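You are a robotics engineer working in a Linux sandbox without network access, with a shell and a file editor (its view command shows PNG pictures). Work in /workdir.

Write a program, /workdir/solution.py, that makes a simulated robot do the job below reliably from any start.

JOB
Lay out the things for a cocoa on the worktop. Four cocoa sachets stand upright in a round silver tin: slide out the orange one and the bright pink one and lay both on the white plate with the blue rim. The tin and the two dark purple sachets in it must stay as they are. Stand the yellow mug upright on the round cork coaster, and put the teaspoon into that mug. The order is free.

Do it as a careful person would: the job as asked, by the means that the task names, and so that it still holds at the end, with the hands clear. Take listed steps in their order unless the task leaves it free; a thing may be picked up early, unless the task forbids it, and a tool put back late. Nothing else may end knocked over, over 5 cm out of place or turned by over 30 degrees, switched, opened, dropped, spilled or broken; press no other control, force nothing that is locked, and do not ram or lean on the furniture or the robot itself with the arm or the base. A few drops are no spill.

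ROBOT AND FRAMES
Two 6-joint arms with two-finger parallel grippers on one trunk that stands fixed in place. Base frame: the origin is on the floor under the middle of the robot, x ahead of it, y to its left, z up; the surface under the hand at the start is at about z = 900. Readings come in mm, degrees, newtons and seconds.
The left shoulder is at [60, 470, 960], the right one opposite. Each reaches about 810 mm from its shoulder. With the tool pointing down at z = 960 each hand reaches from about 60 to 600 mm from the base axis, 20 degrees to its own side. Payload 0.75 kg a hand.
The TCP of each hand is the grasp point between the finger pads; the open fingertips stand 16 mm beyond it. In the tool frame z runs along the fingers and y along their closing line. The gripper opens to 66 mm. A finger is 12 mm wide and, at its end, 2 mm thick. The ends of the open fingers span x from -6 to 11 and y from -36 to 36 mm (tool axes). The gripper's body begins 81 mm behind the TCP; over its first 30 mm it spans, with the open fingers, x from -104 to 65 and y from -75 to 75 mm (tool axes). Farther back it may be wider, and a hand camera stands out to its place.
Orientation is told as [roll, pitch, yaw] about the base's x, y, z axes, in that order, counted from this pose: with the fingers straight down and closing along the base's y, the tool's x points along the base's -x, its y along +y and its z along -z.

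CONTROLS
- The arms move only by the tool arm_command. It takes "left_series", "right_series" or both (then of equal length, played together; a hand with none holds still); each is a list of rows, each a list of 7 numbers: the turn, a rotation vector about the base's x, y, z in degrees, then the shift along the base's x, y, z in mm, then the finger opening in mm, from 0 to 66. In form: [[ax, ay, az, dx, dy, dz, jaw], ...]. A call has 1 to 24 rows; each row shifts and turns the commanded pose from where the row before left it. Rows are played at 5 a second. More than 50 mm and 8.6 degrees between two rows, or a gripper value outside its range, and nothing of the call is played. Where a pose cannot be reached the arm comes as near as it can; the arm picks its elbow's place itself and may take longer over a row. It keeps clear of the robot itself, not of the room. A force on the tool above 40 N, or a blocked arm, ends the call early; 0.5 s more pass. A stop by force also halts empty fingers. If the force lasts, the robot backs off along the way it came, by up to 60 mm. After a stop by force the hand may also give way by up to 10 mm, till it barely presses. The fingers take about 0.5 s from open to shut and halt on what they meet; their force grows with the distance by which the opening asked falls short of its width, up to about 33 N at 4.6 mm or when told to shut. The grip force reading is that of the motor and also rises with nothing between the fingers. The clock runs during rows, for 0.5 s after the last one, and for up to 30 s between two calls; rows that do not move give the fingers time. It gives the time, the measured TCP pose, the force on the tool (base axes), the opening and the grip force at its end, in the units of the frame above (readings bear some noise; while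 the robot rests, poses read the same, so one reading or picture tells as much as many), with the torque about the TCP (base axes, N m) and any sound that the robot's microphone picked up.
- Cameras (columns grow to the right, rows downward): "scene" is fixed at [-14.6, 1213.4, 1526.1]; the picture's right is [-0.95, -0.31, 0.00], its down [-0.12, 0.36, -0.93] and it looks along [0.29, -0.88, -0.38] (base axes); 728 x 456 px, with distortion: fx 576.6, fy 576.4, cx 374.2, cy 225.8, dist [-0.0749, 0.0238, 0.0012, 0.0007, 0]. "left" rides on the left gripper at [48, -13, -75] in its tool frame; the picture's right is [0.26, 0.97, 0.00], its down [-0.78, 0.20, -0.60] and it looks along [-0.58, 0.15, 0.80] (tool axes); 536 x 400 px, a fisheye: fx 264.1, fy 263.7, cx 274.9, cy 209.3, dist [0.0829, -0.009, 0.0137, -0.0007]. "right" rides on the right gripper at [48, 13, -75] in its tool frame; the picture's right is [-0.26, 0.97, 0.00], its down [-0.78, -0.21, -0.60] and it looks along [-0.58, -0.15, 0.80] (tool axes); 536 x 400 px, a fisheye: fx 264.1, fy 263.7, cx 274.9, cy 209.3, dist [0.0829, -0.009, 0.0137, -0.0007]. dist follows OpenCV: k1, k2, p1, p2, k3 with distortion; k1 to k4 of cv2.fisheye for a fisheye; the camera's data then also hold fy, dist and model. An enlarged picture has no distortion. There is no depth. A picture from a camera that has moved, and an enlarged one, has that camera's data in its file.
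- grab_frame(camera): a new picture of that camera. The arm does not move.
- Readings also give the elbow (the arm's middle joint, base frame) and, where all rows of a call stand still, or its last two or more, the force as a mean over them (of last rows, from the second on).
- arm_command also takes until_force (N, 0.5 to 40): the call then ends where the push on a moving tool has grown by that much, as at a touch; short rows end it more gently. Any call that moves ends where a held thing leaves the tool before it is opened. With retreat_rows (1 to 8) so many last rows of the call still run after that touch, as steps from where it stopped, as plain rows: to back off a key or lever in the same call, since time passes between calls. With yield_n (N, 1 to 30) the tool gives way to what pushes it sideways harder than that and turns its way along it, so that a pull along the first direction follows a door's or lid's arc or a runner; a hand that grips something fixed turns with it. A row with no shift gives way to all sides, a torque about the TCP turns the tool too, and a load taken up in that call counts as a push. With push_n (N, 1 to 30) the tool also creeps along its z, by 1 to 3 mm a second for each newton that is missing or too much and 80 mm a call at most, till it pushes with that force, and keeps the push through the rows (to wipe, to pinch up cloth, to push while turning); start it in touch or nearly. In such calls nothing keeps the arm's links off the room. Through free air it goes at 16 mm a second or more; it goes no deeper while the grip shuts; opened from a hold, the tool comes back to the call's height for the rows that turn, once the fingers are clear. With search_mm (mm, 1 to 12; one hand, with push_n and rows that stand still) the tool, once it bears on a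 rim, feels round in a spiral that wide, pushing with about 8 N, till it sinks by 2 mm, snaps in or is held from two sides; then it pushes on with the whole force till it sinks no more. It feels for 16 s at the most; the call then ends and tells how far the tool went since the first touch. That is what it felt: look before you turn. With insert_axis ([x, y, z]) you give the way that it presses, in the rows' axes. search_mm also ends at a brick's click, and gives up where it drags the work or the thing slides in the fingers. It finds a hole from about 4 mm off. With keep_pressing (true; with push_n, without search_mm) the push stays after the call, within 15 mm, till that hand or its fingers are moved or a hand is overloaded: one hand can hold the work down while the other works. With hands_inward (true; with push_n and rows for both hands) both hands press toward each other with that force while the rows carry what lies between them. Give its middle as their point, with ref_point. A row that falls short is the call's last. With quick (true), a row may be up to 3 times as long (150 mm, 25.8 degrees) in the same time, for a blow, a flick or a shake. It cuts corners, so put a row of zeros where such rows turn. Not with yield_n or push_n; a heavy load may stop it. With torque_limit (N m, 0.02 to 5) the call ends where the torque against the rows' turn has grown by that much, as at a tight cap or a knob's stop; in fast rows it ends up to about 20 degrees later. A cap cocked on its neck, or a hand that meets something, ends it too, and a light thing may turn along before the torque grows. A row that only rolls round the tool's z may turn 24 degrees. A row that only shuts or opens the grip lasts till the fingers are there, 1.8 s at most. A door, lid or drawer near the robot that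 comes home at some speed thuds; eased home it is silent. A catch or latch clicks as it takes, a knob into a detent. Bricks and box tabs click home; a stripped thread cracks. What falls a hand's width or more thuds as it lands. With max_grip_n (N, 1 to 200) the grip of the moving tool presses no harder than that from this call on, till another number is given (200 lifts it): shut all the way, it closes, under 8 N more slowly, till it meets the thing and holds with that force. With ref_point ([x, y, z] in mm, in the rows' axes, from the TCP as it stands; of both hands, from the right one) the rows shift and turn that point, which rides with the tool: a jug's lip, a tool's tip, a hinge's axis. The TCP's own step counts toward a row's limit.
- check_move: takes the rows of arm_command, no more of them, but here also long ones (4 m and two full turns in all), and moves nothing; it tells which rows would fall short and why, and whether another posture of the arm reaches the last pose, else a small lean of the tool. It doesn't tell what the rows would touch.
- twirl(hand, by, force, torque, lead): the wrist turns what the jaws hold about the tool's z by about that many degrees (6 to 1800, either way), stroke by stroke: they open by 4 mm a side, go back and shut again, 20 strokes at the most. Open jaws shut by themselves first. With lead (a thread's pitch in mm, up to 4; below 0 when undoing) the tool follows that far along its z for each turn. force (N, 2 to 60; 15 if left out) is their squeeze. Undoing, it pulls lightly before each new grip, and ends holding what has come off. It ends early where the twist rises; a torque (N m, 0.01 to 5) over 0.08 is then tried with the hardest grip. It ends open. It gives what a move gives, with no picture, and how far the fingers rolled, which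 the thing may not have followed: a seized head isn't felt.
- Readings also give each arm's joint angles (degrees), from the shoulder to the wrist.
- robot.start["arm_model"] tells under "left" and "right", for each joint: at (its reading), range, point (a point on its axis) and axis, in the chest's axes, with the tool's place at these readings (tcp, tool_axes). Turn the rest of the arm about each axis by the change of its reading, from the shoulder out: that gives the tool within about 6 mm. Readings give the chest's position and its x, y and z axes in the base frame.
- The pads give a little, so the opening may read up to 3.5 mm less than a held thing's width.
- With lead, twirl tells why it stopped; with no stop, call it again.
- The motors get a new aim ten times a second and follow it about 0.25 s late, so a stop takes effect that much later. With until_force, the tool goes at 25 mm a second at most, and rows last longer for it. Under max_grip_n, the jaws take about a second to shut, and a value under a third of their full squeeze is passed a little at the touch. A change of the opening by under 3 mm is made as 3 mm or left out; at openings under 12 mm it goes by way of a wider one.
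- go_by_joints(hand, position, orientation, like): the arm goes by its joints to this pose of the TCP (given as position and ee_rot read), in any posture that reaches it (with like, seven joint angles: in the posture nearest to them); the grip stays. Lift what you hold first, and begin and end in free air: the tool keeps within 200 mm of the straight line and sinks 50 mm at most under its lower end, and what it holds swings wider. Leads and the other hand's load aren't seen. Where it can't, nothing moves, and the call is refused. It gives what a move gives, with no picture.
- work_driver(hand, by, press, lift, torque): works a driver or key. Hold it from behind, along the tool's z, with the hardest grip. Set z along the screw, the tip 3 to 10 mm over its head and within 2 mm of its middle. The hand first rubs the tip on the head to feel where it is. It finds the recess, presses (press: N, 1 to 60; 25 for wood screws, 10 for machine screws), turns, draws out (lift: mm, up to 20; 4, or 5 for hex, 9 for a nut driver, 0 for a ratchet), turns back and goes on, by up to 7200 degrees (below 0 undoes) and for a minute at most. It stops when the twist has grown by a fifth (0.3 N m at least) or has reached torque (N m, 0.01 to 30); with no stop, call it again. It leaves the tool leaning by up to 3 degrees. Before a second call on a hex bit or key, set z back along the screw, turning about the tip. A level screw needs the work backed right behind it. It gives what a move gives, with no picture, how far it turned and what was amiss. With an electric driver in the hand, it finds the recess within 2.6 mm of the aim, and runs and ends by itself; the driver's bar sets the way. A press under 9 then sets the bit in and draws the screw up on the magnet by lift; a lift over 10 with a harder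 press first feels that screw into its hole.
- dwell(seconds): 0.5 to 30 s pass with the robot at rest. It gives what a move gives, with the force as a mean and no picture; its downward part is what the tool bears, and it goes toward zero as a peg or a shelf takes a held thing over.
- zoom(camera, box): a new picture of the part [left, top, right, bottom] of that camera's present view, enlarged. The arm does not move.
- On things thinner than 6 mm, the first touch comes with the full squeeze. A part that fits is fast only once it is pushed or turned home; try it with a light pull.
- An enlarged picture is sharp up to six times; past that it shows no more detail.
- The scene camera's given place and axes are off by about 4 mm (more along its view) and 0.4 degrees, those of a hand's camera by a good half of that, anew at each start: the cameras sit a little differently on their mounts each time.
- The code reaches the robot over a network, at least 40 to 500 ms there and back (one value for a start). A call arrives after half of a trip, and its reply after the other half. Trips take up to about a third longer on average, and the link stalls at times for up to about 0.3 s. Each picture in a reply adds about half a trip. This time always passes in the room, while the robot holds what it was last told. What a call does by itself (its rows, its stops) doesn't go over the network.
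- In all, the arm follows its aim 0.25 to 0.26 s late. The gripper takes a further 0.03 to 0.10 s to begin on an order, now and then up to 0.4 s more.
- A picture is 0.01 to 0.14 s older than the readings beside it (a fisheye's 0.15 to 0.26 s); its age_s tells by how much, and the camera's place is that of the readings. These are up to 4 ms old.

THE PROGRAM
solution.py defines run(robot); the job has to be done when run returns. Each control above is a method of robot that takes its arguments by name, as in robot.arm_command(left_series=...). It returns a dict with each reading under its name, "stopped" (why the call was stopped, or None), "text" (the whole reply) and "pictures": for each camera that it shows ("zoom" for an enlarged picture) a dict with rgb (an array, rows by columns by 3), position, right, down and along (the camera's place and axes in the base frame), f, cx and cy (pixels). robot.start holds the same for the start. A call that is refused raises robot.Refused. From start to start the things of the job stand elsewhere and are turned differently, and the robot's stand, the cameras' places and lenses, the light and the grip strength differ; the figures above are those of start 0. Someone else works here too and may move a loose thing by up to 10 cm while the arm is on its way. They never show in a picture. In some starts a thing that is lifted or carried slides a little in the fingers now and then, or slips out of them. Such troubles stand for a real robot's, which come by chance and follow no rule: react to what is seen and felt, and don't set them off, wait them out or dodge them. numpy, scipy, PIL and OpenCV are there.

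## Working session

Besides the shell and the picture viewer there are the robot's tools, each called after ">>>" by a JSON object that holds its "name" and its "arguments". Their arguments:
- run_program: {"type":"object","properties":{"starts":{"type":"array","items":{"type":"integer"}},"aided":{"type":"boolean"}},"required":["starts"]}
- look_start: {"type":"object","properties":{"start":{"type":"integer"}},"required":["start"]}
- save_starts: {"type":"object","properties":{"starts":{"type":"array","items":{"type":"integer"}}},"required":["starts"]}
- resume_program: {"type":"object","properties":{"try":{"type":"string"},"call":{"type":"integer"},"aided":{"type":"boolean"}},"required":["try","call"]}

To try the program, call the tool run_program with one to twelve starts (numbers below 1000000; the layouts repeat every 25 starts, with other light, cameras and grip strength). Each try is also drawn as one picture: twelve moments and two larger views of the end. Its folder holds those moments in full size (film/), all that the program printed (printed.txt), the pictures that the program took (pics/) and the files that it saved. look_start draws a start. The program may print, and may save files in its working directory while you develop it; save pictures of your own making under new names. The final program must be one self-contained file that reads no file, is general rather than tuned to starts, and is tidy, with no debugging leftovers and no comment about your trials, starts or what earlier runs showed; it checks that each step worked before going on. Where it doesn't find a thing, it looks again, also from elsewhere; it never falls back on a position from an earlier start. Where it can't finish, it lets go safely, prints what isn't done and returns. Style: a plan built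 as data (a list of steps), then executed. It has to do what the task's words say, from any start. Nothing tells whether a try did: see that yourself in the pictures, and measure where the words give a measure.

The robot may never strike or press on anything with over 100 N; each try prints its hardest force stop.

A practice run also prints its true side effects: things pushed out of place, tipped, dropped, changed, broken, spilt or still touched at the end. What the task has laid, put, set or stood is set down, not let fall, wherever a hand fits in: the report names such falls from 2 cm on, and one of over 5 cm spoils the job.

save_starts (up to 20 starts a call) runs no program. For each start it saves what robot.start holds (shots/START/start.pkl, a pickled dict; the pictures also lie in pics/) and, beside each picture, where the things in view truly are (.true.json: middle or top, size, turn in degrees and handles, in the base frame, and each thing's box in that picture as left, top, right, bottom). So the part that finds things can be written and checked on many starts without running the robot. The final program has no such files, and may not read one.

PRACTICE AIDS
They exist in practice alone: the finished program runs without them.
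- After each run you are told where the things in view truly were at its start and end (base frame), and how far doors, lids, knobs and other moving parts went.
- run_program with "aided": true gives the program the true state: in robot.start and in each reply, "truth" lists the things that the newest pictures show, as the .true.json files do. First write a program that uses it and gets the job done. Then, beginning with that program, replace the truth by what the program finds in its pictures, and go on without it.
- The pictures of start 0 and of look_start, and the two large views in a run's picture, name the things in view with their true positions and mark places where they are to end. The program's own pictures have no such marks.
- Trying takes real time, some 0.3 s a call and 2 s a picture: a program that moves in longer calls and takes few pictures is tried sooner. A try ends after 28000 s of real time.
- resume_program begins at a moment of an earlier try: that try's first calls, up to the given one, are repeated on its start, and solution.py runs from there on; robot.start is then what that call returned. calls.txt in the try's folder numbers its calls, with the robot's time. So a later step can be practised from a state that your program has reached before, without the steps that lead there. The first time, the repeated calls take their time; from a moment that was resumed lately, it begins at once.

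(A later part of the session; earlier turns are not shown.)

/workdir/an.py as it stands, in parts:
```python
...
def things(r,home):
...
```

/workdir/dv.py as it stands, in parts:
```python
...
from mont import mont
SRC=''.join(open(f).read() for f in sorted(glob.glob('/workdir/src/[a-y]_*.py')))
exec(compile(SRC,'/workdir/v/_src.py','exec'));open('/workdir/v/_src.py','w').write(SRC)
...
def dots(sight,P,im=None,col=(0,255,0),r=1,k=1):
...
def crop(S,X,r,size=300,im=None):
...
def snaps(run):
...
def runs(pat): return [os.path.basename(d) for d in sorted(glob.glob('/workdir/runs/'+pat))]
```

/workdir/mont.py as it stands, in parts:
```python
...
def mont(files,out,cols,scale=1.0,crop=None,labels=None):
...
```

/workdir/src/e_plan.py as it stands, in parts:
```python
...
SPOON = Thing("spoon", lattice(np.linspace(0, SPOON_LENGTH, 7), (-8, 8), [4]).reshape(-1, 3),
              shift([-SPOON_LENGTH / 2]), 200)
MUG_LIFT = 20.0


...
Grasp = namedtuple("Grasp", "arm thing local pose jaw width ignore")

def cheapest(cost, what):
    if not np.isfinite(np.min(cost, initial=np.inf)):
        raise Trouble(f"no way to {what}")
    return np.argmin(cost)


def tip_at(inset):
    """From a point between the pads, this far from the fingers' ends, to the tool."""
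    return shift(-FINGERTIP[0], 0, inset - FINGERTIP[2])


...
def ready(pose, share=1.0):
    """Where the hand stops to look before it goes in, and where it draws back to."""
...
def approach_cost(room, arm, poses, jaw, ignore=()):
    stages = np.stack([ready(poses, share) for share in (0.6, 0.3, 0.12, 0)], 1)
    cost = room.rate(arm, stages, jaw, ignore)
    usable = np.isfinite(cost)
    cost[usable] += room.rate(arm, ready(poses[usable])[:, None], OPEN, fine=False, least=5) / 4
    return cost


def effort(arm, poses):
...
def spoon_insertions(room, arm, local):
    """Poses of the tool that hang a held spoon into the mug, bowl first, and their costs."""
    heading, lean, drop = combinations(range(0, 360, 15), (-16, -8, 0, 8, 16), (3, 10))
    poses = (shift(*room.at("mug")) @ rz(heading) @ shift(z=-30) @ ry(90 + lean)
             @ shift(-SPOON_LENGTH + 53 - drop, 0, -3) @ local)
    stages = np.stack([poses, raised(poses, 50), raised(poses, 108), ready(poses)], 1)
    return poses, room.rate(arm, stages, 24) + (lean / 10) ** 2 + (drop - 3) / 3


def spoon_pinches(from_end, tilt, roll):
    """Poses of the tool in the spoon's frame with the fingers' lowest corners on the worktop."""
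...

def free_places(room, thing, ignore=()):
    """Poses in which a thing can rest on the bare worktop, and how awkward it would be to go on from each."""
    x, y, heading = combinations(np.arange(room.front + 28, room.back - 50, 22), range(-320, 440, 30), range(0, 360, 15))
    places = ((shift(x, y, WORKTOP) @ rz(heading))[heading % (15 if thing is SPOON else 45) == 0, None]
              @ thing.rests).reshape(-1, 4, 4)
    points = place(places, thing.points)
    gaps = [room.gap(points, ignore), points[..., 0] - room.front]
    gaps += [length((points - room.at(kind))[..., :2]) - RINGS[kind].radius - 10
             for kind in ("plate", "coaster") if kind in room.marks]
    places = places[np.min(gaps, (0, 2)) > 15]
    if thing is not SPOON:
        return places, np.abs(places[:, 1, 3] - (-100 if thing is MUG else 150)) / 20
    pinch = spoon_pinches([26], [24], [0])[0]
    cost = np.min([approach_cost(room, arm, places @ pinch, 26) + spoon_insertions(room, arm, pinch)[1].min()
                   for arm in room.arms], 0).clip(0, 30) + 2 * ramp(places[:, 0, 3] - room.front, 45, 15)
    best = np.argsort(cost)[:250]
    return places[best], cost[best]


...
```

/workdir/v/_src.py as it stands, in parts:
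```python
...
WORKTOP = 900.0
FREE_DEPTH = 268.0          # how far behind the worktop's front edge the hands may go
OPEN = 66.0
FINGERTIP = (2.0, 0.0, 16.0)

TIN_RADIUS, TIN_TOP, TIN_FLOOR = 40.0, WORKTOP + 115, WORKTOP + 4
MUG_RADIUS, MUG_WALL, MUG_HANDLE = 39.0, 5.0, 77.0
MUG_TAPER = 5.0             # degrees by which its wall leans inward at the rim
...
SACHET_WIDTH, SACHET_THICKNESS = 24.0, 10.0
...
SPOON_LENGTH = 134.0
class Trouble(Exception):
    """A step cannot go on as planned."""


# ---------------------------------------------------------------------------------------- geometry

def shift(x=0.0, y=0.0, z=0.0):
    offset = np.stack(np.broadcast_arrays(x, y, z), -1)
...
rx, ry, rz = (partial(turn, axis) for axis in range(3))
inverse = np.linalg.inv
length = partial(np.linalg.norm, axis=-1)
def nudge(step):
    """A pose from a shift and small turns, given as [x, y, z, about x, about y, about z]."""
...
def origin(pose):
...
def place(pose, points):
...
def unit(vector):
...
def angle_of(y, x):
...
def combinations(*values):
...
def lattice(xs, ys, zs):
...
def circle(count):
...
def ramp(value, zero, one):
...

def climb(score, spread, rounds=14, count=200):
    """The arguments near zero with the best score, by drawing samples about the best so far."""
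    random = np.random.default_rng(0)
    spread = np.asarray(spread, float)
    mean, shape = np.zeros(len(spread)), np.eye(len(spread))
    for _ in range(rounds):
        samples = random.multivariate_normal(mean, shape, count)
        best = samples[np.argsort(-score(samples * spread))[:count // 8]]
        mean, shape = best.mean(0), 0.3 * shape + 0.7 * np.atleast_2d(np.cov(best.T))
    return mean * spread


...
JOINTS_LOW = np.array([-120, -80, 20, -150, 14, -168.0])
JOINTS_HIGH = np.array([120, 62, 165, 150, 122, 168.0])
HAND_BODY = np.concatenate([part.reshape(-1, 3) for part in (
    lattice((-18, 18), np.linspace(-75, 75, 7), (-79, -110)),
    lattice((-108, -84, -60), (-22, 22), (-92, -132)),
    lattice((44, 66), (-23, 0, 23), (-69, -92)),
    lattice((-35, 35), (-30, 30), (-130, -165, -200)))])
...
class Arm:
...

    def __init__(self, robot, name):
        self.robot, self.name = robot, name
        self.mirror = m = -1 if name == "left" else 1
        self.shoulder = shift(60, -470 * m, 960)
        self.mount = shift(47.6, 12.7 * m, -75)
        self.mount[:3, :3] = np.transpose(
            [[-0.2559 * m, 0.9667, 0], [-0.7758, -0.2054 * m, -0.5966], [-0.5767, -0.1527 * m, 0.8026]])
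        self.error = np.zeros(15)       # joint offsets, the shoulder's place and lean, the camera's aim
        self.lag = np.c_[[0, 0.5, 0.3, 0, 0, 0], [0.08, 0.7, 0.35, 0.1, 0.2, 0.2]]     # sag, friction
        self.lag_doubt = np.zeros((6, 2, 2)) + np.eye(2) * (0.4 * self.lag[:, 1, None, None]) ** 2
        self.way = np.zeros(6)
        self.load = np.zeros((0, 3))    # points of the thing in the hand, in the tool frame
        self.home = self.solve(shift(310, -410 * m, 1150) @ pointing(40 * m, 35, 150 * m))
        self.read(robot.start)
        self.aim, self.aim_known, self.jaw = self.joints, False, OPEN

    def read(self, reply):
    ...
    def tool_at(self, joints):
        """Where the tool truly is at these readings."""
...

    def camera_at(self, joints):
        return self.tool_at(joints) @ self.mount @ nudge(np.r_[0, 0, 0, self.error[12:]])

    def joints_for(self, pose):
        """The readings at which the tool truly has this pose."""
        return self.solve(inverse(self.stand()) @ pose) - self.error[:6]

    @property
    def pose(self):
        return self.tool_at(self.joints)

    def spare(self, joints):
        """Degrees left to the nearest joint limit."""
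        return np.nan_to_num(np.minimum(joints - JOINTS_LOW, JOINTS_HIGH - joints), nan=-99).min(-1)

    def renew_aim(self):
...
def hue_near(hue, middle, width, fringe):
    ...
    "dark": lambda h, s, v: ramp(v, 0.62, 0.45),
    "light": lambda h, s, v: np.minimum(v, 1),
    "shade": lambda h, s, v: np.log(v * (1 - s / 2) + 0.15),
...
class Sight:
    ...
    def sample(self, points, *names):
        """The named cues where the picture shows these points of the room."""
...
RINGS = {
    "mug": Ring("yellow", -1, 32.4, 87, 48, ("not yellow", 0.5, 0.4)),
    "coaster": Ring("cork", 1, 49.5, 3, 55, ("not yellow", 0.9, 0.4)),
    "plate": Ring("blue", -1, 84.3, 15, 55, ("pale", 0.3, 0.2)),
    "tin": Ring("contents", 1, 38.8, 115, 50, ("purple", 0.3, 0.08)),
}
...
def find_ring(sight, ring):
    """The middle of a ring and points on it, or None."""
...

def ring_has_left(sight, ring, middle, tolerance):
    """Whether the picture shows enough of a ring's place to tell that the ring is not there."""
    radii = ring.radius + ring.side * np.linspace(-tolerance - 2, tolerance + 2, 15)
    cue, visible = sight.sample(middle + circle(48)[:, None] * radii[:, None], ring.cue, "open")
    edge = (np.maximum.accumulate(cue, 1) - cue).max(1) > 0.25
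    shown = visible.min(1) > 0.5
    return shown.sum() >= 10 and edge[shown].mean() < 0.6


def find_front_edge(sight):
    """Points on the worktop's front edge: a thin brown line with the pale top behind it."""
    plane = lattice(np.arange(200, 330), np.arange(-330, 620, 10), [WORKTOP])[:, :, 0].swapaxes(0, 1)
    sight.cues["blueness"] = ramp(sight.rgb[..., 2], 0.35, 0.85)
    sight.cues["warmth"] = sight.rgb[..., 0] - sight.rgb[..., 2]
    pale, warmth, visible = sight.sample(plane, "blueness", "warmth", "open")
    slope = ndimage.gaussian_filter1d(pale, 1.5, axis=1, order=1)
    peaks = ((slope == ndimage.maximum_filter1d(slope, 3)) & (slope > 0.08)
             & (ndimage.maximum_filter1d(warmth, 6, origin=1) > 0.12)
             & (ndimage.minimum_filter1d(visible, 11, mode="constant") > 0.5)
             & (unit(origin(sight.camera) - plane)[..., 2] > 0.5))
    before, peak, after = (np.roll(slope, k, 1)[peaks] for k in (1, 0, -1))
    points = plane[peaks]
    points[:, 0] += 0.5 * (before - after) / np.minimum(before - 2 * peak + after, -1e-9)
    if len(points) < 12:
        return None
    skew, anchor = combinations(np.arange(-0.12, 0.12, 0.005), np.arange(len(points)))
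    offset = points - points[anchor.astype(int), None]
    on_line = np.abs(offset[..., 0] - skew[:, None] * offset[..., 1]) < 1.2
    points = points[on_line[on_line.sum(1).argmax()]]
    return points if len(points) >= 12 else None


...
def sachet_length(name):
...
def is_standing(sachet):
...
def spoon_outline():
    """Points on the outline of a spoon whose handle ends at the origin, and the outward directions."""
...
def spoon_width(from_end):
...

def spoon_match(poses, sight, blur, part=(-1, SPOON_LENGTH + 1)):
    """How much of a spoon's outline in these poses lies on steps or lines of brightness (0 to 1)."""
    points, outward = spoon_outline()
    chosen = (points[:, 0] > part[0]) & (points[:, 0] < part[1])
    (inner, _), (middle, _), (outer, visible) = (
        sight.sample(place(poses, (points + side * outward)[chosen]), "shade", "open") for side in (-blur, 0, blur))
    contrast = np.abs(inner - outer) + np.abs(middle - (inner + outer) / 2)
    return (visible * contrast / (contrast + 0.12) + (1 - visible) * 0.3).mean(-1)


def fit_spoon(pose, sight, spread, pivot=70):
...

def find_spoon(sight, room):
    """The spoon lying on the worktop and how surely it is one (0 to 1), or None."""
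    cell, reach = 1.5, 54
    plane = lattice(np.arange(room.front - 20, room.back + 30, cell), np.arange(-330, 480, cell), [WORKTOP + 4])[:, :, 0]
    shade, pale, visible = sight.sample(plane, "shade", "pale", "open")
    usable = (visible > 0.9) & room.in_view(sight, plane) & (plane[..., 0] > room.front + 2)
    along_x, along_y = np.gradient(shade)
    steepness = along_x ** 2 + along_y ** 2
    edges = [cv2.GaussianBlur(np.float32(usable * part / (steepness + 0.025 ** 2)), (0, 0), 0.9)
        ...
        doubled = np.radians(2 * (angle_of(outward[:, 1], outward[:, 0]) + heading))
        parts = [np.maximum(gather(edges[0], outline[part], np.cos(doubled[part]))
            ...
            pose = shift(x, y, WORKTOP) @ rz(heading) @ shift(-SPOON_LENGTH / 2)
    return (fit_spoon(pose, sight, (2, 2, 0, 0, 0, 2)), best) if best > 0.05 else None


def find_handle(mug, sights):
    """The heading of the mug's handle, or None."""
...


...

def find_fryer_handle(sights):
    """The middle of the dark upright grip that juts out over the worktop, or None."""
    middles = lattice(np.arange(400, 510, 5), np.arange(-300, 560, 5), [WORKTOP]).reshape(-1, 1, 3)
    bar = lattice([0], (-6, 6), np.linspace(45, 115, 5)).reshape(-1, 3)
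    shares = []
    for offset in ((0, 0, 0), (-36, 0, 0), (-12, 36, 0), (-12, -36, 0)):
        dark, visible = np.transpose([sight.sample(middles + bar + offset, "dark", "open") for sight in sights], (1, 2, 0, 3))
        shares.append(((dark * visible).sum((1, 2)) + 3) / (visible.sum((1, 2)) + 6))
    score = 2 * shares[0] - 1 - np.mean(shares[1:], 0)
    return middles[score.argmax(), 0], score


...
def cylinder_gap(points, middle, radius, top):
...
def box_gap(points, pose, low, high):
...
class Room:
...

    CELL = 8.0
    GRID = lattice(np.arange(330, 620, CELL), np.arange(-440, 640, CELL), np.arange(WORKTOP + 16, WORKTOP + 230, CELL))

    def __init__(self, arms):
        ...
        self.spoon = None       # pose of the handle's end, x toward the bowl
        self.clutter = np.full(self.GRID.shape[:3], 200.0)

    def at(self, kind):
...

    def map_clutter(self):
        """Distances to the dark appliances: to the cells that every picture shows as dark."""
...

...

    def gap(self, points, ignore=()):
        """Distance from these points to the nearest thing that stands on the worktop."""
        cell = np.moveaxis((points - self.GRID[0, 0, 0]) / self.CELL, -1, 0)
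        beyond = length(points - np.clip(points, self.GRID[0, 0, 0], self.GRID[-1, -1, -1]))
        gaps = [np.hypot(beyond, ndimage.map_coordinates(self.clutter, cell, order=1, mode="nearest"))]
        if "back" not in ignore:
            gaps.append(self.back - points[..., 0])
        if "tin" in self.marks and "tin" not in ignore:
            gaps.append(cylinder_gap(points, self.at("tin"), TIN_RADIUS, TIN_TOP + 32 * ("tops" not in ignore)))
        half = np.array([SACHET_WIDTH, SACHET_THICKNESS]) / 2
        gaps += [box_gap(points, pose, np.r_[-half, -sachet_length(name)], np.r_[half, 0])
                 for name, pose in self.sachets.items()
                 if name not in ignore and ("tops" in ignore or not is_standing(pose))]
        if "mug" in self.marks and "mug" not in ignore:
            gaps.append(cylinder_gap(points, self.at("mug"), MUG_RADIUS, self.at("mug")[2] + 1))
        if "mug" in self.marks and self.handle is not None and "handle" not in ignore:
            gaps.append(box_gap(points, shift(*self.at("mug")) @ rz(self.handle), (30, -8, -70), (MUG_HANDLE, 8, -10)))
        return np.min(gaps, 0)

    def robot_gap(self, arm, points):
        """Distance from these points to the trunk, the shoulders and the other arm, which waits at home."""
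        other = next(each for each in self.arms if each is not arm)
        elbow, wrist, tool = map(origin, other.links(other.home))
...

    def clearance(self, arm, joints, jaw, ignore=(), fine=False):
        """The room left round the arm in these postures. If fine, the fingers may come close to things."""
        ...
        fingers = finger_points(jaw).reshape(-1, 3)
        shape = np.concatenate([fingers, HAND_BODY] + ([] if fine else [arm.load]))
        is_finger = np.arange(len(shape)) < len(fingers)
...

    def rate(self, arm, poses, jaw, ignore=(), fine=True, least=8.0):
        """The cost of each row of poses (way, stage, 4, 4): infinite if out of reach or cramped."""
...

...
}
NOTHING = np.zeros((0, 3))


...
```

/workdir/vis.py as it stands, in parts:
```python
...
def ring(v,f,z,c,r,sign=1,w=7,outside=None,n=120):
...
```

```bash
cd /workdir && cp -r src src_008 && python3 - <<'E'
import re
def sub(f,a,b,n=1):
    s=open(f).read(); assert s.count(a)>=1,(f,a); assert n==0 or s.count(a)==n,(f,a,s.count(a)); open(f,'w').write(s.replace(a,b))
def cut(f,a,b,new):
    s=open(f).read(); i=s.index(a); j=s.index(b,i) if b else len(s); open(f,'w').write(s[:i]+new+s[j:])
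A,B,C,D,E,F,Z=['src/'+n+'.py' for n in 'a_core b_sight c_find d_room e_plan f_job z_run'.split()]
sub(A,'''    """A step cannot go on as planned."""
''','''    """A step cannot go on as planned."""


class Missing(Trouble):
    """A thing was looked for all over the worktop in vain."""
''')
sub(A,'''JOINTS_HIGH = np.array([120, 62, 165, 150, 122, 168.0])
''','''JOINTS_HIGH = np.array([120, 62, 165, 150, 122, 168.0])
STRETCHED = 55.0            # with the elbow bent less than this, friction reads as a great force on the tool
NOTHING = np.zeros((0, 3))
''')
sub(A,"self.load = np.zeros((0, 3))    # points","self.load = NOTHING             # points")
sub(F,"NOTHING = np.zeros((0, 3))\n","")
cut(B,'def ring_has_left','def find_front_edge','''def ring_has_left(sight, ring, middle, tolerance):
    """Whether the picture shows enough of a ring's place to tell that the ring is not there."""
    steps = tolerance * np.arange(-6, 7)
    middles = middle + lattice(steps, steps, [0]).reshape(-1, 1, 1, 3)
    radii = ring.radius + ring.side * np.linspace(-tolerance, tolerance, 11)
    cue, visible = sight.sample(middles + circle(48)[:, None] * radii[:, None], ring.cue, "open")
    shown = visible.min(-1) > 0.5
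    edge = ramp((np.maximum.accumulate(cue, -1) - cue).max(-1), 0.08, 0.3)
    share, here = (edge * shown).sum(1) / np.maximum(shown.sum(1), 10), len(middles) // 2
    return shown[here].sum() >= 10 and share[here] < max(0.35, 0.75 * share.max())


''')
cut(C,'def find_fryer_handle',None,'''def find_fryer_handle(sights):
    """The place under the air fryer's dark upright grip, which juts out over the worktop, or None."""
    places = lattice(np.arange(400, 510, 5), np.arange(-300, 560, 5), [WORKTOP]).reshape(-1, 1, 3)
    bar = lattice([0], (-6, 6), np.linspace(45, 115, 5)).reshape(-1, 3)
    shares = []
    for offset in ((0, 0, 0), (-36, 0, 0), (-12, 36, 0), (-12, -36, 0)):
        dark, visible = np.stack([sight.sample(places + bar + offset, "dark", "open") for sight in sights], -1)
        shares.append(((dark * visible).sum((1, 2)) + 3) / (visible.sum((1, 2)) + 6))
    score = 2 * shares[0] - 1 - np.mean(shares[1:], 0)
    return places[score.argmax(), 0] if score.max() > 0.38 else None
''')
sub(C,'def find_handle(mug','''def find_spoon_in(mug, sight):
    """The spoon leaning in the mug, with its handle hiding a piece of the yellow rim, or None."""
    bearing, ahead, aside = combinations(range(0, 360, 3), (-4, 4, 12, 20, 26), (-16, -8, 0, 8, 16))
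    run = np.hypot(30 + ahead, aside)
    poses = (shift(*mug) @ rz(bearing) @ shift(-30) @ rz(angle_of(aside, 30 + ahead)) @ shift(run, 0, -MUG_DEPTH)
             @ ry(angle_of(MUG_DEPTH, run)) @ shift(-SPOON_LENGTH))[np.hypot(ahead, aside) < 27]
    rim = mug + place(rz(bearing[np.hypot(ahead, aside) < 27]), lattice([-35.5], (-13, 0, 13), [0]).reshape(-1, 3))
    left, middle, right = sight.sample(rim, "yellow")[0].T
    score = spoon_match(poses, sight, 1.8) + 0.25 * (np.minimum(left, right) - middle)
    return poses[score.argmax()], score.max()


def find_handle(mug''')
sub(A,"MUG_RADIUS, MUG_WALL, MUG_HANDLE = 39.0, 5.0, 77.0","MUG_RADIUS, MUG_WALL, MUG_HANDLE, MUG_DEPTH = 39.0, 5.0, 77.0, 81.0")
E
cat > t29.py <<'E'
from dv import *
ims=[];lab=[];neg=[]
for run in runs(sys.argv[1]):
    if not os.path.exists(f'runs/{run}/snaps.pkl'): continue
    for s,S,tr in snaps(run):
        if s['held'] or 'mug' not in s['marks']: continue
        f=find_ring(S,RINGS['mug']._replace(height=s['marks']['mug'][2]-900))
        if f is None: continue
        p,sc=find_spoon_in(f[0],S);t=tr.get('teaspoon');inside=t and t['centre'][2]>930
        if inside: print(run,s['call'],'IN %.2f'%sc,origin(p@shift(67)),t['centre'])
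        else: neg.append(sc)
        if inside or sc>0.55: ims.append(crop(S,f[0],70,im=dots(S,place(p,spoon_outline()[0][::3]),r=0)));lab.append('%s %.2f'%(run,sc))
print(np.sort(neg)[::-1]*100)
mont(ims[:18],'v/a.png',6,1,labels=lab)
E
python3 t29.py '008*'
```

```text
008_start13 113 IN 0.68 [ 434.1 -121.3  970.5] [437.0, -120.0, 969.0]
008_start23 119 IN 0.71 [376.8 -14.2 973.7] [406.0, -17.0, 965.0]
008_start6 173 IN 0.71 [411.6 -74.6 967.2] [436.0, -81.0, 965.0]
[76.4 68.1 66.2 65.5 65.1 62.4 62.2 61.5 61.3 61.2 60.6 60.4 59.7 59.6 56.1 55.9 55.6 55.5 55.4 55.2 54.7 54.6 54.5 51.4 49.6 48.8 48.1 47.9 47.7 47.4 47.  46.4 45.9 45.9 43.7 42.9 41.7 39.4 39.4]
```

View /workdir/v/a.png

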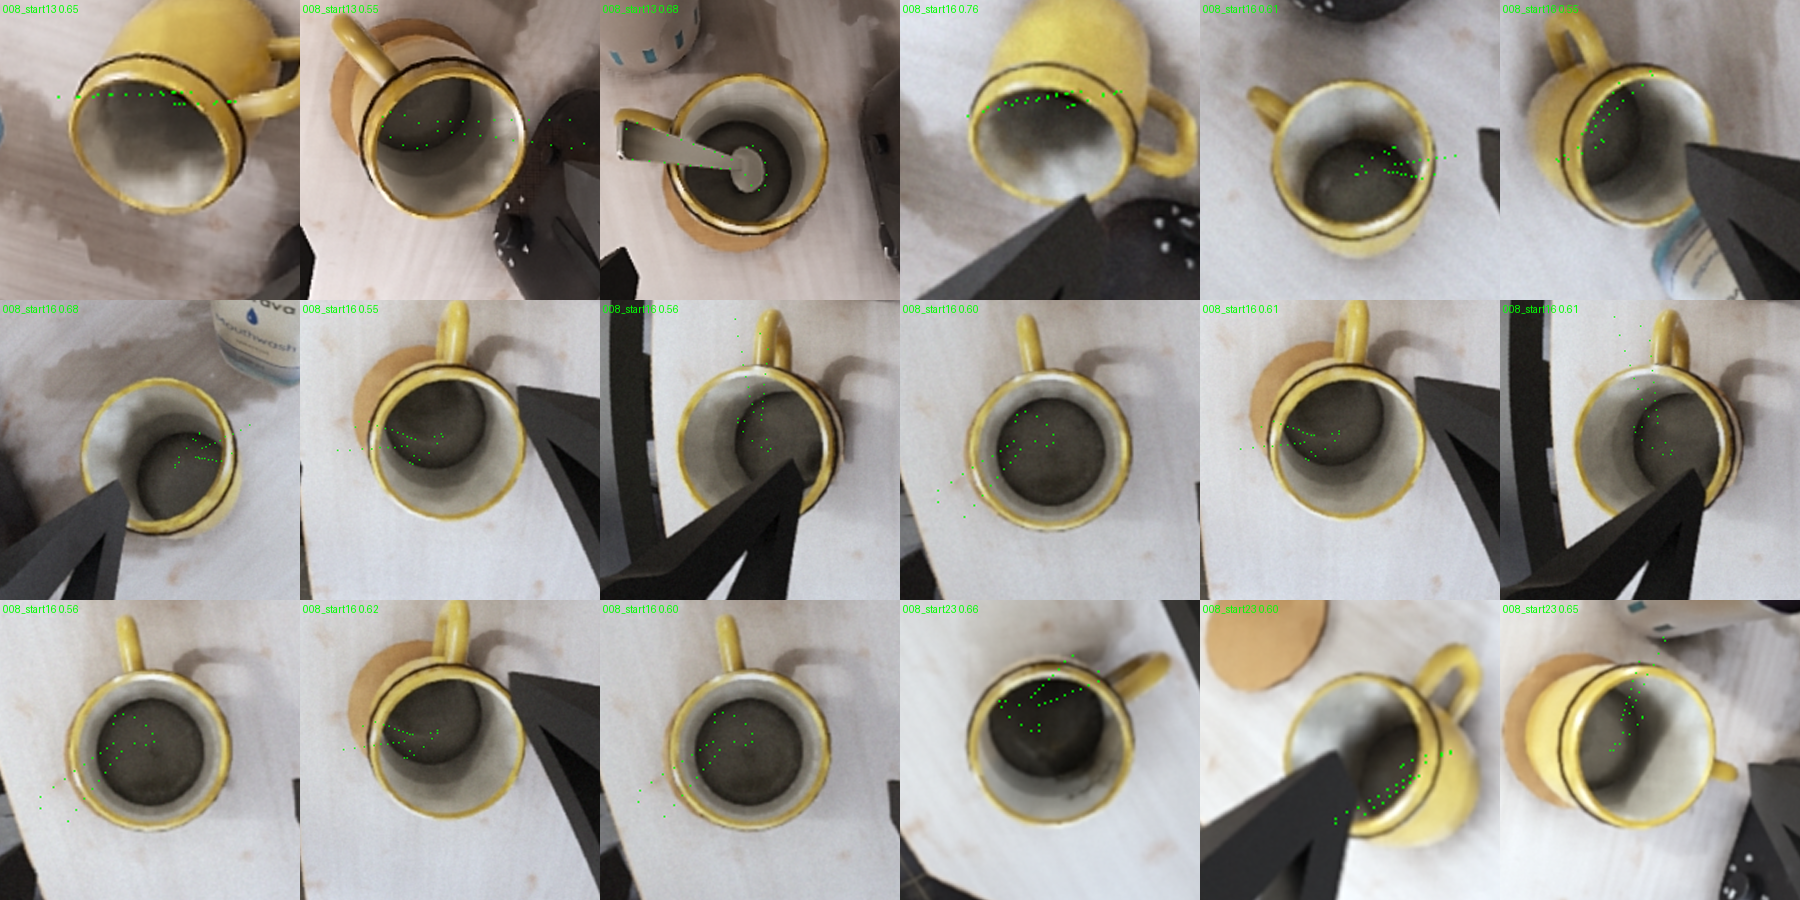

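```bash
cd /workdir && cat > ed.py <<'E'
def sub(f,a,b,n=1):
    s=open(f).read(); assert s.count(a)>=1,(f,a); assert n==0 or s.count(a)==n,(f,a,s.count(a)); open(f,'w').write(s.replace(a,b))
def cut(f,a,b,new):
    s=open(f).read(); i=s.index(a); j=s.index(b,i) if b else len(s); open(f,'w').write(s[:i]+new+s[j:])
A,B,C,D,E,F,Z=['/workdir/src/'+n+'.py' for n in 'a_core b_sight c_find d_room e_plan f_job z_run'.split()]
E
python3 - <<'E'
from ed import *
cut(C,'def find_spoon_in','def find_handle(mug','''def find_spoon_in(mug, sight):
    """The spoon leaning in the mug, or None. From above its handle is a plain strip across the rim."""
    bearing, skew = combinations(range(0, 360, 2), range(-40, 41, 10))
    crossings = shift(*mug) @ rz(bearing) @ shift(MUG_WALL / 2 - MUG_RADIUS) @ rz(skew)
    strips = place(crossings, lattice(np.linspace(-8, 10, 13), (-9, -2, 0, 2, 9), [0]).reshape(-1, 3))
    light, warmth, visible = np.reshape(sight.sample(strips, "light", "warmth", "open"), (3, -1, 13, 5))
    variation = np.abs(np.diff(light, 2, 1)).sum(1) / 2 + np.ptp(warmth, axis=1)
    plainness = 1 - variation[:, 1:4].mean(1) / (variation[:, [0, 4]].min(1) + 0.02)
    plainness[visible.min((1, 2)) < 0.5] = 0
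    return crossings[plainness.argmax()] @ shift(5) @ ry(65) @ shift(-40), plainness.max()


''')
sub(B,'''    "light": lambda''','''    "warmth": lambda h, s, v: hue_near(h, 45, 25, 20) * s * v,
    "light": lambda''')
sub(B,'''    sight.cues["warmth"] = sight.rgb[..., 0] - sight.rgb[..., 2]
    pale, warmth, visible = sight.sample(plane, "blueness", "warmth", "open")''','''    sight.cues["brownness"] = sight.rgb[..., 0] - sight.rgb[..., 2]
    pale, brown, visible = sight.sample(plane, "blueness", "brownness", "open")''')
sub(B,'maximum_filter1d(warmth, 6','maximum_filter1d(brown, 6')
sub(A,"MUG_RADIUS, MUG_WALL, MUG_HANDLE, MUG_DEPTH = 39.0, 5.0, 77.0, 81.0","MUG_RADIUS, MUG_WALL, MUG_HANDLE = 39.0, 5.0, 77.0")
E
sed -i 's/sc>0.55/sc>0.45/' t29.py; python3 t29.py '008*'
```

```text
008_start13 113 IN 0.93 [ 430.8 -124.8  967.5] [437.0, -120.0, 969.0]
008_start23 119 IN 0.97 [419.5 -20.9 967.5] [406.0, -17.0, 965.0]
008_start6 173 IN 0.93 [446.8 -84.7 967.5] [436.0, -81.0, 965.0]
[53.8 45.6 44.4 43.7 43.5 42.6 42.3 40.7 39.6 38.  37.4 37.2 36.8 35.9 35.4 34.8 33.8 32.8 32.4 30.6 29.  28.3 26.8 24.9 24.8 23.9 22.3 21.7 20.5 20.2 19.9 19.8 19.4 19.  18.5 18.1 17.6 17.1 12.8]
```

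```bash
cd /workdir && cat > t30.py <<'E'
from dv import *
rng=np.random.default_rng(0)
for run in runs(sys.argv[1]):
    if not os.path.exists(f'runs/{run}/snaps.pkl'): continue
    for s,S,tr in snaps(run):
        if s['close_in'] and not s['held'] and s['pose'][2,3]<960 and s['spoon'] is not None and length(origin(s['pose'])-origin(s['spoon']@shift(50)))<80:
            def f(p):
                q=fit_spoon(p,S,(2,2,0,0,0,2));m=origin(inverse(p@shift(30))@q@shift(30))
                return '%.2f(%.0f,%.0f)'%(spoon_match(q[None],S,1.2)[0],*m[:2])
            print(run,s['call'],f(s['spoon']),'|',*[f(shift(*d)@s['spoon']) for d in np.r_[20*circle(4),45*circle(4)]])
E
python3 t30.py '008*'
```

```text
008_start13 92 0.54(2,-1) | 0.31(-2,-7) 0.43(7,-2) 0.42(-8,-1) 0.38(-8,3) 0.28(-1,7) 0.29(-2,-9) 0.35(-1,-3) 0.31(-8,2)
008_start16 132 0.67(0,1) | 0.47(-2,7) 0.63(-15,-0) 0.25(3,-4) 0.54(12,1) 0.22(-1,-4) 0.45(-12,-1) 0.53(-3,4) 0.35(5,-0)
008_start23 101 0.74(3,0) | 0.69(-14,-0) 0.46(-2,-8) 0.62(8,1) 0.38(-3,6) 0.45(-11,-1) 0.22(10,-5) 0.38(9,-0) 0.25(11,3)
008_start6 104 0.74(-0,-1) | 0.59(11,-1) 0.50(-3,8) 0.63(-9,-1) 0.36(-11,-3) 0.38(7,-6) 0.25(-5,5) 0.52(-11,-0) 0.24(-2,5)
008_start6 156 0.59(1,-0) | 0.36(-5,8) 0.54(-12,5) 0.37(3,-4) 0.55(8,-5) 0.24(4,7) 0.29(-1,1) 0.35(-7,8) 0.36(9,3)
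```

```bash
cd /workdir && python3 - <<'E'
from ed import *
sub(C,'''    return crossings[plainness.argmax()] @ shift(5) @ ry(65) @ shift(-40), plainness.max()''',
'''    return crossings[plainness.argmax()] @ shift(5) @ ry(65) @ shift(-40) if plainness.max() > 0.7 else None''')
cut(C,'def spoon_match','def find_spoon(','''def spoon_match(poses, sight, blur):
    """How much of a spoon's outline in these poses lies on steps or lines of brightness (0 to 1)."""
    points, outward = spoon_outline()
    (inner, _), (middle, _), (outer, visible) = (
        sight.sample(place(poses, points + side * outward), "shade", "open") for side in (-blur, 0, blur))
    contrast = np.abs(inner - outer) + np.abs(middle - (inner + outer) / 2)
    return (visible * contrast / (contrast + 0.12) + (1 - visible) * 0.3).mean(-1)


def fit_spoon(pose, sight):
    """The place near this one where a lying spoon matches the picture best."""
    def moved(steps):
        return pose @ shift(70) @ nudge(steps) @ shift(-70)

    for blur, spread in ((2.0, 2.0), (1.0, 0.8)):
        pose = moved(climb(lambda steps: spoon_match(moved(steps), sight, blur),
                           spread * np.array([1, 1, 0, 0, 0, 1]), rounds=9))
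    return pose


def spoon_has_left(sight, pose):
    found = fit_spoon(pose, sight)
    along, aside, _ = origin(inverse(pose) @ found @ shift(30)) - [30, 0, 0]
    return abs(along) > 7 or abs(aside) > 4 or spoon_match(found[None], sight, 1.2)[0] < 0.42


''')
sub(C,"fit_spoon(pose, sight, (2, 2, 0, 0, 0, 2))","fit_spoon(pose, sight)")

# ---- room
cut(D,'    CELL = 8.0','    def __init__','')
sub(D,"        self.clutter = np.full(self.GRID.shape[:3], 200.0)\n","        self.fryer = None       # the place under the air fryer's grip\n")
cut(D,'    def map_clutter','    @property','')
cut(D,'    def gap(','    def robot_gap','''    def gap(self, points, ignore=()):
        """Distance from these points to the nearest thing that stands on the worktop."""
        depth, gaps = FREE_DEPTH, []
        if self.fryer is not None:
            depth = np.interp(points[..., 1] - self.fryer[1], *DEPTH_BESIDE_FRYER)
            gaps.append(box_gap(points, shift(*self.fryer), (-22, -22, 0), (150, 22, 148)))
        gaps.append(self.front + depth + 100 * ("back" in ignore) - points[..., 0])
        if "tin" in self.marks:
            gaps.append(cylinder_gap(points, self.at("tin"), TIN_RADIUS, TIN_TOP + 32 * ("tops" not in ignore)))
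        half = np.array([SACHET_WIDTH, SACHET_THICKNESS]) / 2
        gaps += [box_gap(points, pose, np.r_[-half, -sachet_length(name)], np.r_[half, 0])
                 for name, pose in self.sachets.items()
                 if name not in ignore and ("tops" in ignore or not is_standing(pose))]
        if "mug" in self.marks and "mug" not in ignore:
            gaps.append(cylinder_gap(points, self.at("mug"), MUG_RADIUS, self.at("mug")[2] + 1))
        if "mug" in self.marks and self.handle is not None and "handle" not in ignore:
            gaps.append(box_gap(points, shift(*self.at("mug")) @ rz(self.handle), (30, -8, -70), (MUG_HANDLE, 8, -10)))
        if self.spoon is not None and "spoon" not in ignore:
            gaps.append(box_gap(points, self.spoon, (0, -10, -3), (SPOON_LENGTH, 10, 6)))
        return np.min(gaps, 0)

''')
sub(A,'''FREE_DEPTH = 268.0          # how far behind the worktop's front edge the hands may go
''','''FREE_DEPTH = 268.0          # how far behind the worktop's front edge the hands may go
DEPTH_BESIDE_FRYER = ((-620, -590, 200, 220), (226, FREE_DEPTH, FREE_DEPTH, 250))   # less at the bottles and the oven
''')
sub(D,"def clearance(self, arm, joints, jaw, ignore=(), fine=False):","def clearance(self, arm, joints, jaw, ignore=(), fine=False, load=NOTHING):")
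sub(D,"np.concatenate([fingers, HAND_BODY] + ([] if fine else [arm.load]))","np.concatenate([fingers, HAND_BODY, load])")
cut(D,'    def rate(',None,'''    def rate(self, arm, poses, jaw, ignore=(), fine=True, least=8.0, load=NOTHING):
        """The cost of each row of poses (way, stage, 4, 4): infinite if out of reach or cramped."""
        joints = arm.joints_for(poses)
        spare, stretch = arm.spare(joints).min(-1), np.maximum(STRETCHED - joints[..., 2].min(-1), 0)
        cost = np.where(spare > 0, (np.maximum(14 - spare, 0) / 8) ** 2 + (stretch / 10) ** 2, np.inf)
        reachable = np.flatnonzero(spare > 0)
        for part in np.split(reachable, range(400, len(reachable), 400)) if len(reachable) else ():
            room = self.clearance(arm, joints[part], jaw, ignore, fine, load).min(-1)
            cost[part] += np.where(room > least, (np.maximum(least + 22 - room, 0) / 11) ** 2, np.inf)
        return cost

    def hazard(self, arm, joints):
        """How badly a held thing would fall from these postures: far, over the edge or among other things."""
        if not len(arm.load):
            return np.zeros(joints.shape[:-1])
        middle = place(arm.tool_at(joints), arm.load).mean(-2)
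        free = np.minimum(self.gap(middle * [1, 1, 0] + [0, 0, WORKTOP + 70]), middle[..., 0] - self.front)
        return 3 * ramp(free, 50, -10) + (middle[..., 2] - WORKTOP) / 150

    def route(self, arm, goal):
        """Postures that lead the arm to the goal, clear of everything, by as short a way as can be."""
        def detours(joints):
            pose = arm.tool_at(joints)
            homeward = unit((origin(arm.shoulder) - origin(pose)) * [1, 1, 0])
            back, up = combinations((0, -50, 60, 130), (0, 50, 110, 190))
            postures = arm.joints_for(shift(*(back[:, None] * homeward + up[:, None] * [0, 0, 1]).T) @ pose)[1:]
            return np.concatenate([[joints], postures[(arm.spare(postures) > -5) & (postures[:, 2] > 45)]])

        def leg(start, end, count):
            start, end = np.broadcast_arrays(start, end)
            joints = np.linspace(start, end, count)
            room = self.clearance(arm, joints, max(arm.jaw, arm.opening), load=arm.load).min(0)
            return room, length((end - start) * [1, 1, 1, 0.5, 0.5, 0.3]) * (1 + self.hazard(arm, joints).mean(0))

        first, last = detours(arm.joints), detours(goal)
        (out, out_way), (into, into_way) = leg(arm.joints, first, 8), leg(last, goal, 8)
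        middle, middle_way = leg(first[:, None], last, 20)
        rooms, enough = (out[:, None], middle, into), (min(out[0], 30), 35, min(into[0], 30))
        lack = sum(np.maximum(wanted - room, 0) for room, wanted in zip(rooms, enough))
        cost = out_way[:, None] + middle_way + into_way + (12 if len(arm.load) else 6) * lack
        cost[np.minimum(np.minimum(out[:, None], middle), into) < min(out[0] - 2, into[0] - 2, 10)] = np.inf
        i, j = np.unravel_index(cheapest(cost, f"move the {arm.name} arm"), cost.shape)
        return first[i], last[j], goal
''')
cut(E,'def cheapest','def tip_at','')
sub(A,'def climb(','''def cheapest(cost, what):
    if not np.isfinite(np.min(cost, initial=np.inf)):
        raise Trouble(f"no way to {what}")
    return np.argmin(cost)


def climb(''')

# ---- plan
sub(E,'''    return room.rate(arm, stages, 24) + ''','',0) if False else None
sub(E,"OPEN, fine=False, least=5) / 4","OPEN, fine=False, least=5) / 4")
cut(E,'def free_places',None,'''def free_places(room, thing, near, ignore=()):
    """The best poses for a thing to rest in on the bare worktop near this point, and their costs."""
    x, y, heading = combinations(np.arange(room.front + 28, room.back - 50, 22), range(-320, 440, 25),
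                                 range(0, 360, 15 if thing is SPOON else 45))
    places = ((shift(x, y, WORKTOP) @ rz(heading))[:, None] @ thing.rests).reshape(-1, 4, 4)
    points = place(places, thing.points)
    gaps = [room.gap(points, ignore), points[..., 0] - room.front]
    gaps += [length((points - room.at(kind))[..., :2]) - RINGS[kind].radius - 10
             for kind in ("plate", "coaster") if kind in room.marks]
    free = np.min(gaps, (0, 2))
    cost = (3 * ramp(free, 35, 5) ** 2 + length((points.mean(1) - near)[:, :2]) / 40)[free > 5]
    places = places[free > 5]
    if thing is SPOON:
        pinch = spoon_pinches([26], [24], [0])[0]
        cost += np.min([approach_cost(room, arm, places @ pinch, SPOON_JAW, ignore)
                        + spoon_insertions(room, arm, pinch)[1].min() for arm in room.arms], 0).clip(0, 40)
    best = np.argsort(cost)[:400]
    return places[best], cost[best]


def setting_down_cost(room, grasp, places):
    poses = places @ grasp.local
    way = length(grasp.arm.joints_for(poses) - grasp.arm.joints_for(grasp.pose))
    return approach_cost(room, grasp.arm, poses, grasp.jaw, grasp.ignore) + np.nan_to_num(way) / 60


def grasp_spoon(room):
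    """A pinch on the spoon's handle from which it can be hung into the mug, or else be laid more handily."""
    from_end, tilt, roll = combinations((10, 18, 26, 36, 55, 75), range(-40, 56, 8), (0, 180))
    local, ignore = spoon_pinches(from_end, tilt, roll), ("spoon",)
    poses = room.spoon @ local
    pick_cost = np.array([approach_cost(room, arm, poses, SPOON_JAW, ignore) + effort(arm, poses) for arm in room.arms])

    def best(cost, further_cost):
        least, chosen = np.inf, None
        for hand, k in np.transpose(np.unravel_index(np.argsort(cost, None)[:50], cost.shape)):
            if cost[hand, k] < least:
                grasp = Grasp(room.arms[hand], SPOON, local[k], poses[k], SPOON_JAW, spoon_width(from_end[k]), ignore)
                total = cost[hand, k] + np.min(further_cost(grasp), initial=np.inf)
                least, chosen = (total, grasp) if total < least else (least, chosen)
        return chosen

    liking = ((from_end - 24) / 12) ** 2 + ((tilt - 24) / 16) ** 2 + 2 * (roll > 0)
    grasp = best(pick_cost + np.where((from_end < 40) & (tilt >= 0), liking, np.inf),
                 lambda grasp: spoon_insertions(room, grasp.arm, grasp.local)[1])
    if grasp is None:
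        places, cost = free_places(room, SPOON, origin(room.spoon @ shift(SPOON_LENGTH / 2)), ignore)
        grasp = best(pick_cost + ((from_end - 55) / 25) ** 2 + (tilt / 25) ** 2,
                     lambda grasp: cost + setting_down_cost(room, grasp, places))
    if grasp is None:
        raise Trouble("no way to pick the spoon up")
    return grasp
''')
sub(E,"MUG_LIFT = 20.0","MUG_LIFT = 20.0\nSPOON_JAW = 26.0")
sub(E,"room.rate(arm, stages, 24)",'room.rate(arm, stages, SPOON_JAW, ("spoon",))')
sub(E,"room.rate(arm, ready(poses[usable])[:, None], OPEN, fine=False, least=5)","room.rate(arm, ready(poses[usable])[:, None], OPEN, ignore=(), fine=False, least=5)".replace("ignore=(), ",""))
E
grep -n "ignore" src/e_plan.py | head -40
```

```text
22:Grasp = namedtuple("Grasp", "arm thing local pose jaw width ignore")
39:def approach_cost(room, arm, poses, jaw, ignore=()):
41:    cost = room.rate(arm, stages, jaw, ignore)
62:    poses, ignore = sachet @ local, ("tops", name)
70:        cost[part] += approach_cost(room, arm, poses[part], opening, ignore)
72:    return Grasp(arm, sachet_thing(name), local[best], poses[best], jaw[best], width[best], ignore)
145:    poses, jaw, ignore, options = mug_frame(room) @ local, 30, ("mug",), []
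148:        cost += approach_cost(room, arm, poses, jaw, ignore)
152:                options.append((total, Grasp(arm, MUG, local[k], poses[k], jaw, MUG_WALL, ignore)))
173:def free_places(room, thing, near, ignore=()):
179:    gaps = [room.gap(points, ignore), points[..., 0] - room.front]
187:        cost += np.min([approach_cost(room, arm, places @ pinch, SPOON_JAW, ignore)
196:    return approach_cost(room, grasp.arm, poses, grasp.jaw, grasp.ignore) + np.nan_to_num(way) / 60
202:    local, ignore = spoon_pinches(from_end, tilt, roll), ("spoon",)
204:    pick_cost = np.array([approach_cost(room, arm, poses, SPOON_JAW, ignore) + effort(arm, poses) for arm in room.arms])
210:                grasp = Grasp(room.arms[hand], SPOON, local[k], poses[k], SPOON_JAW, spoon_width(from_end[k]), ignore)
219:        places, cost = free_places(room, SPOON, origin(room.spoon @ shift(SPOON_LENGTH / 2)), ignore)
```

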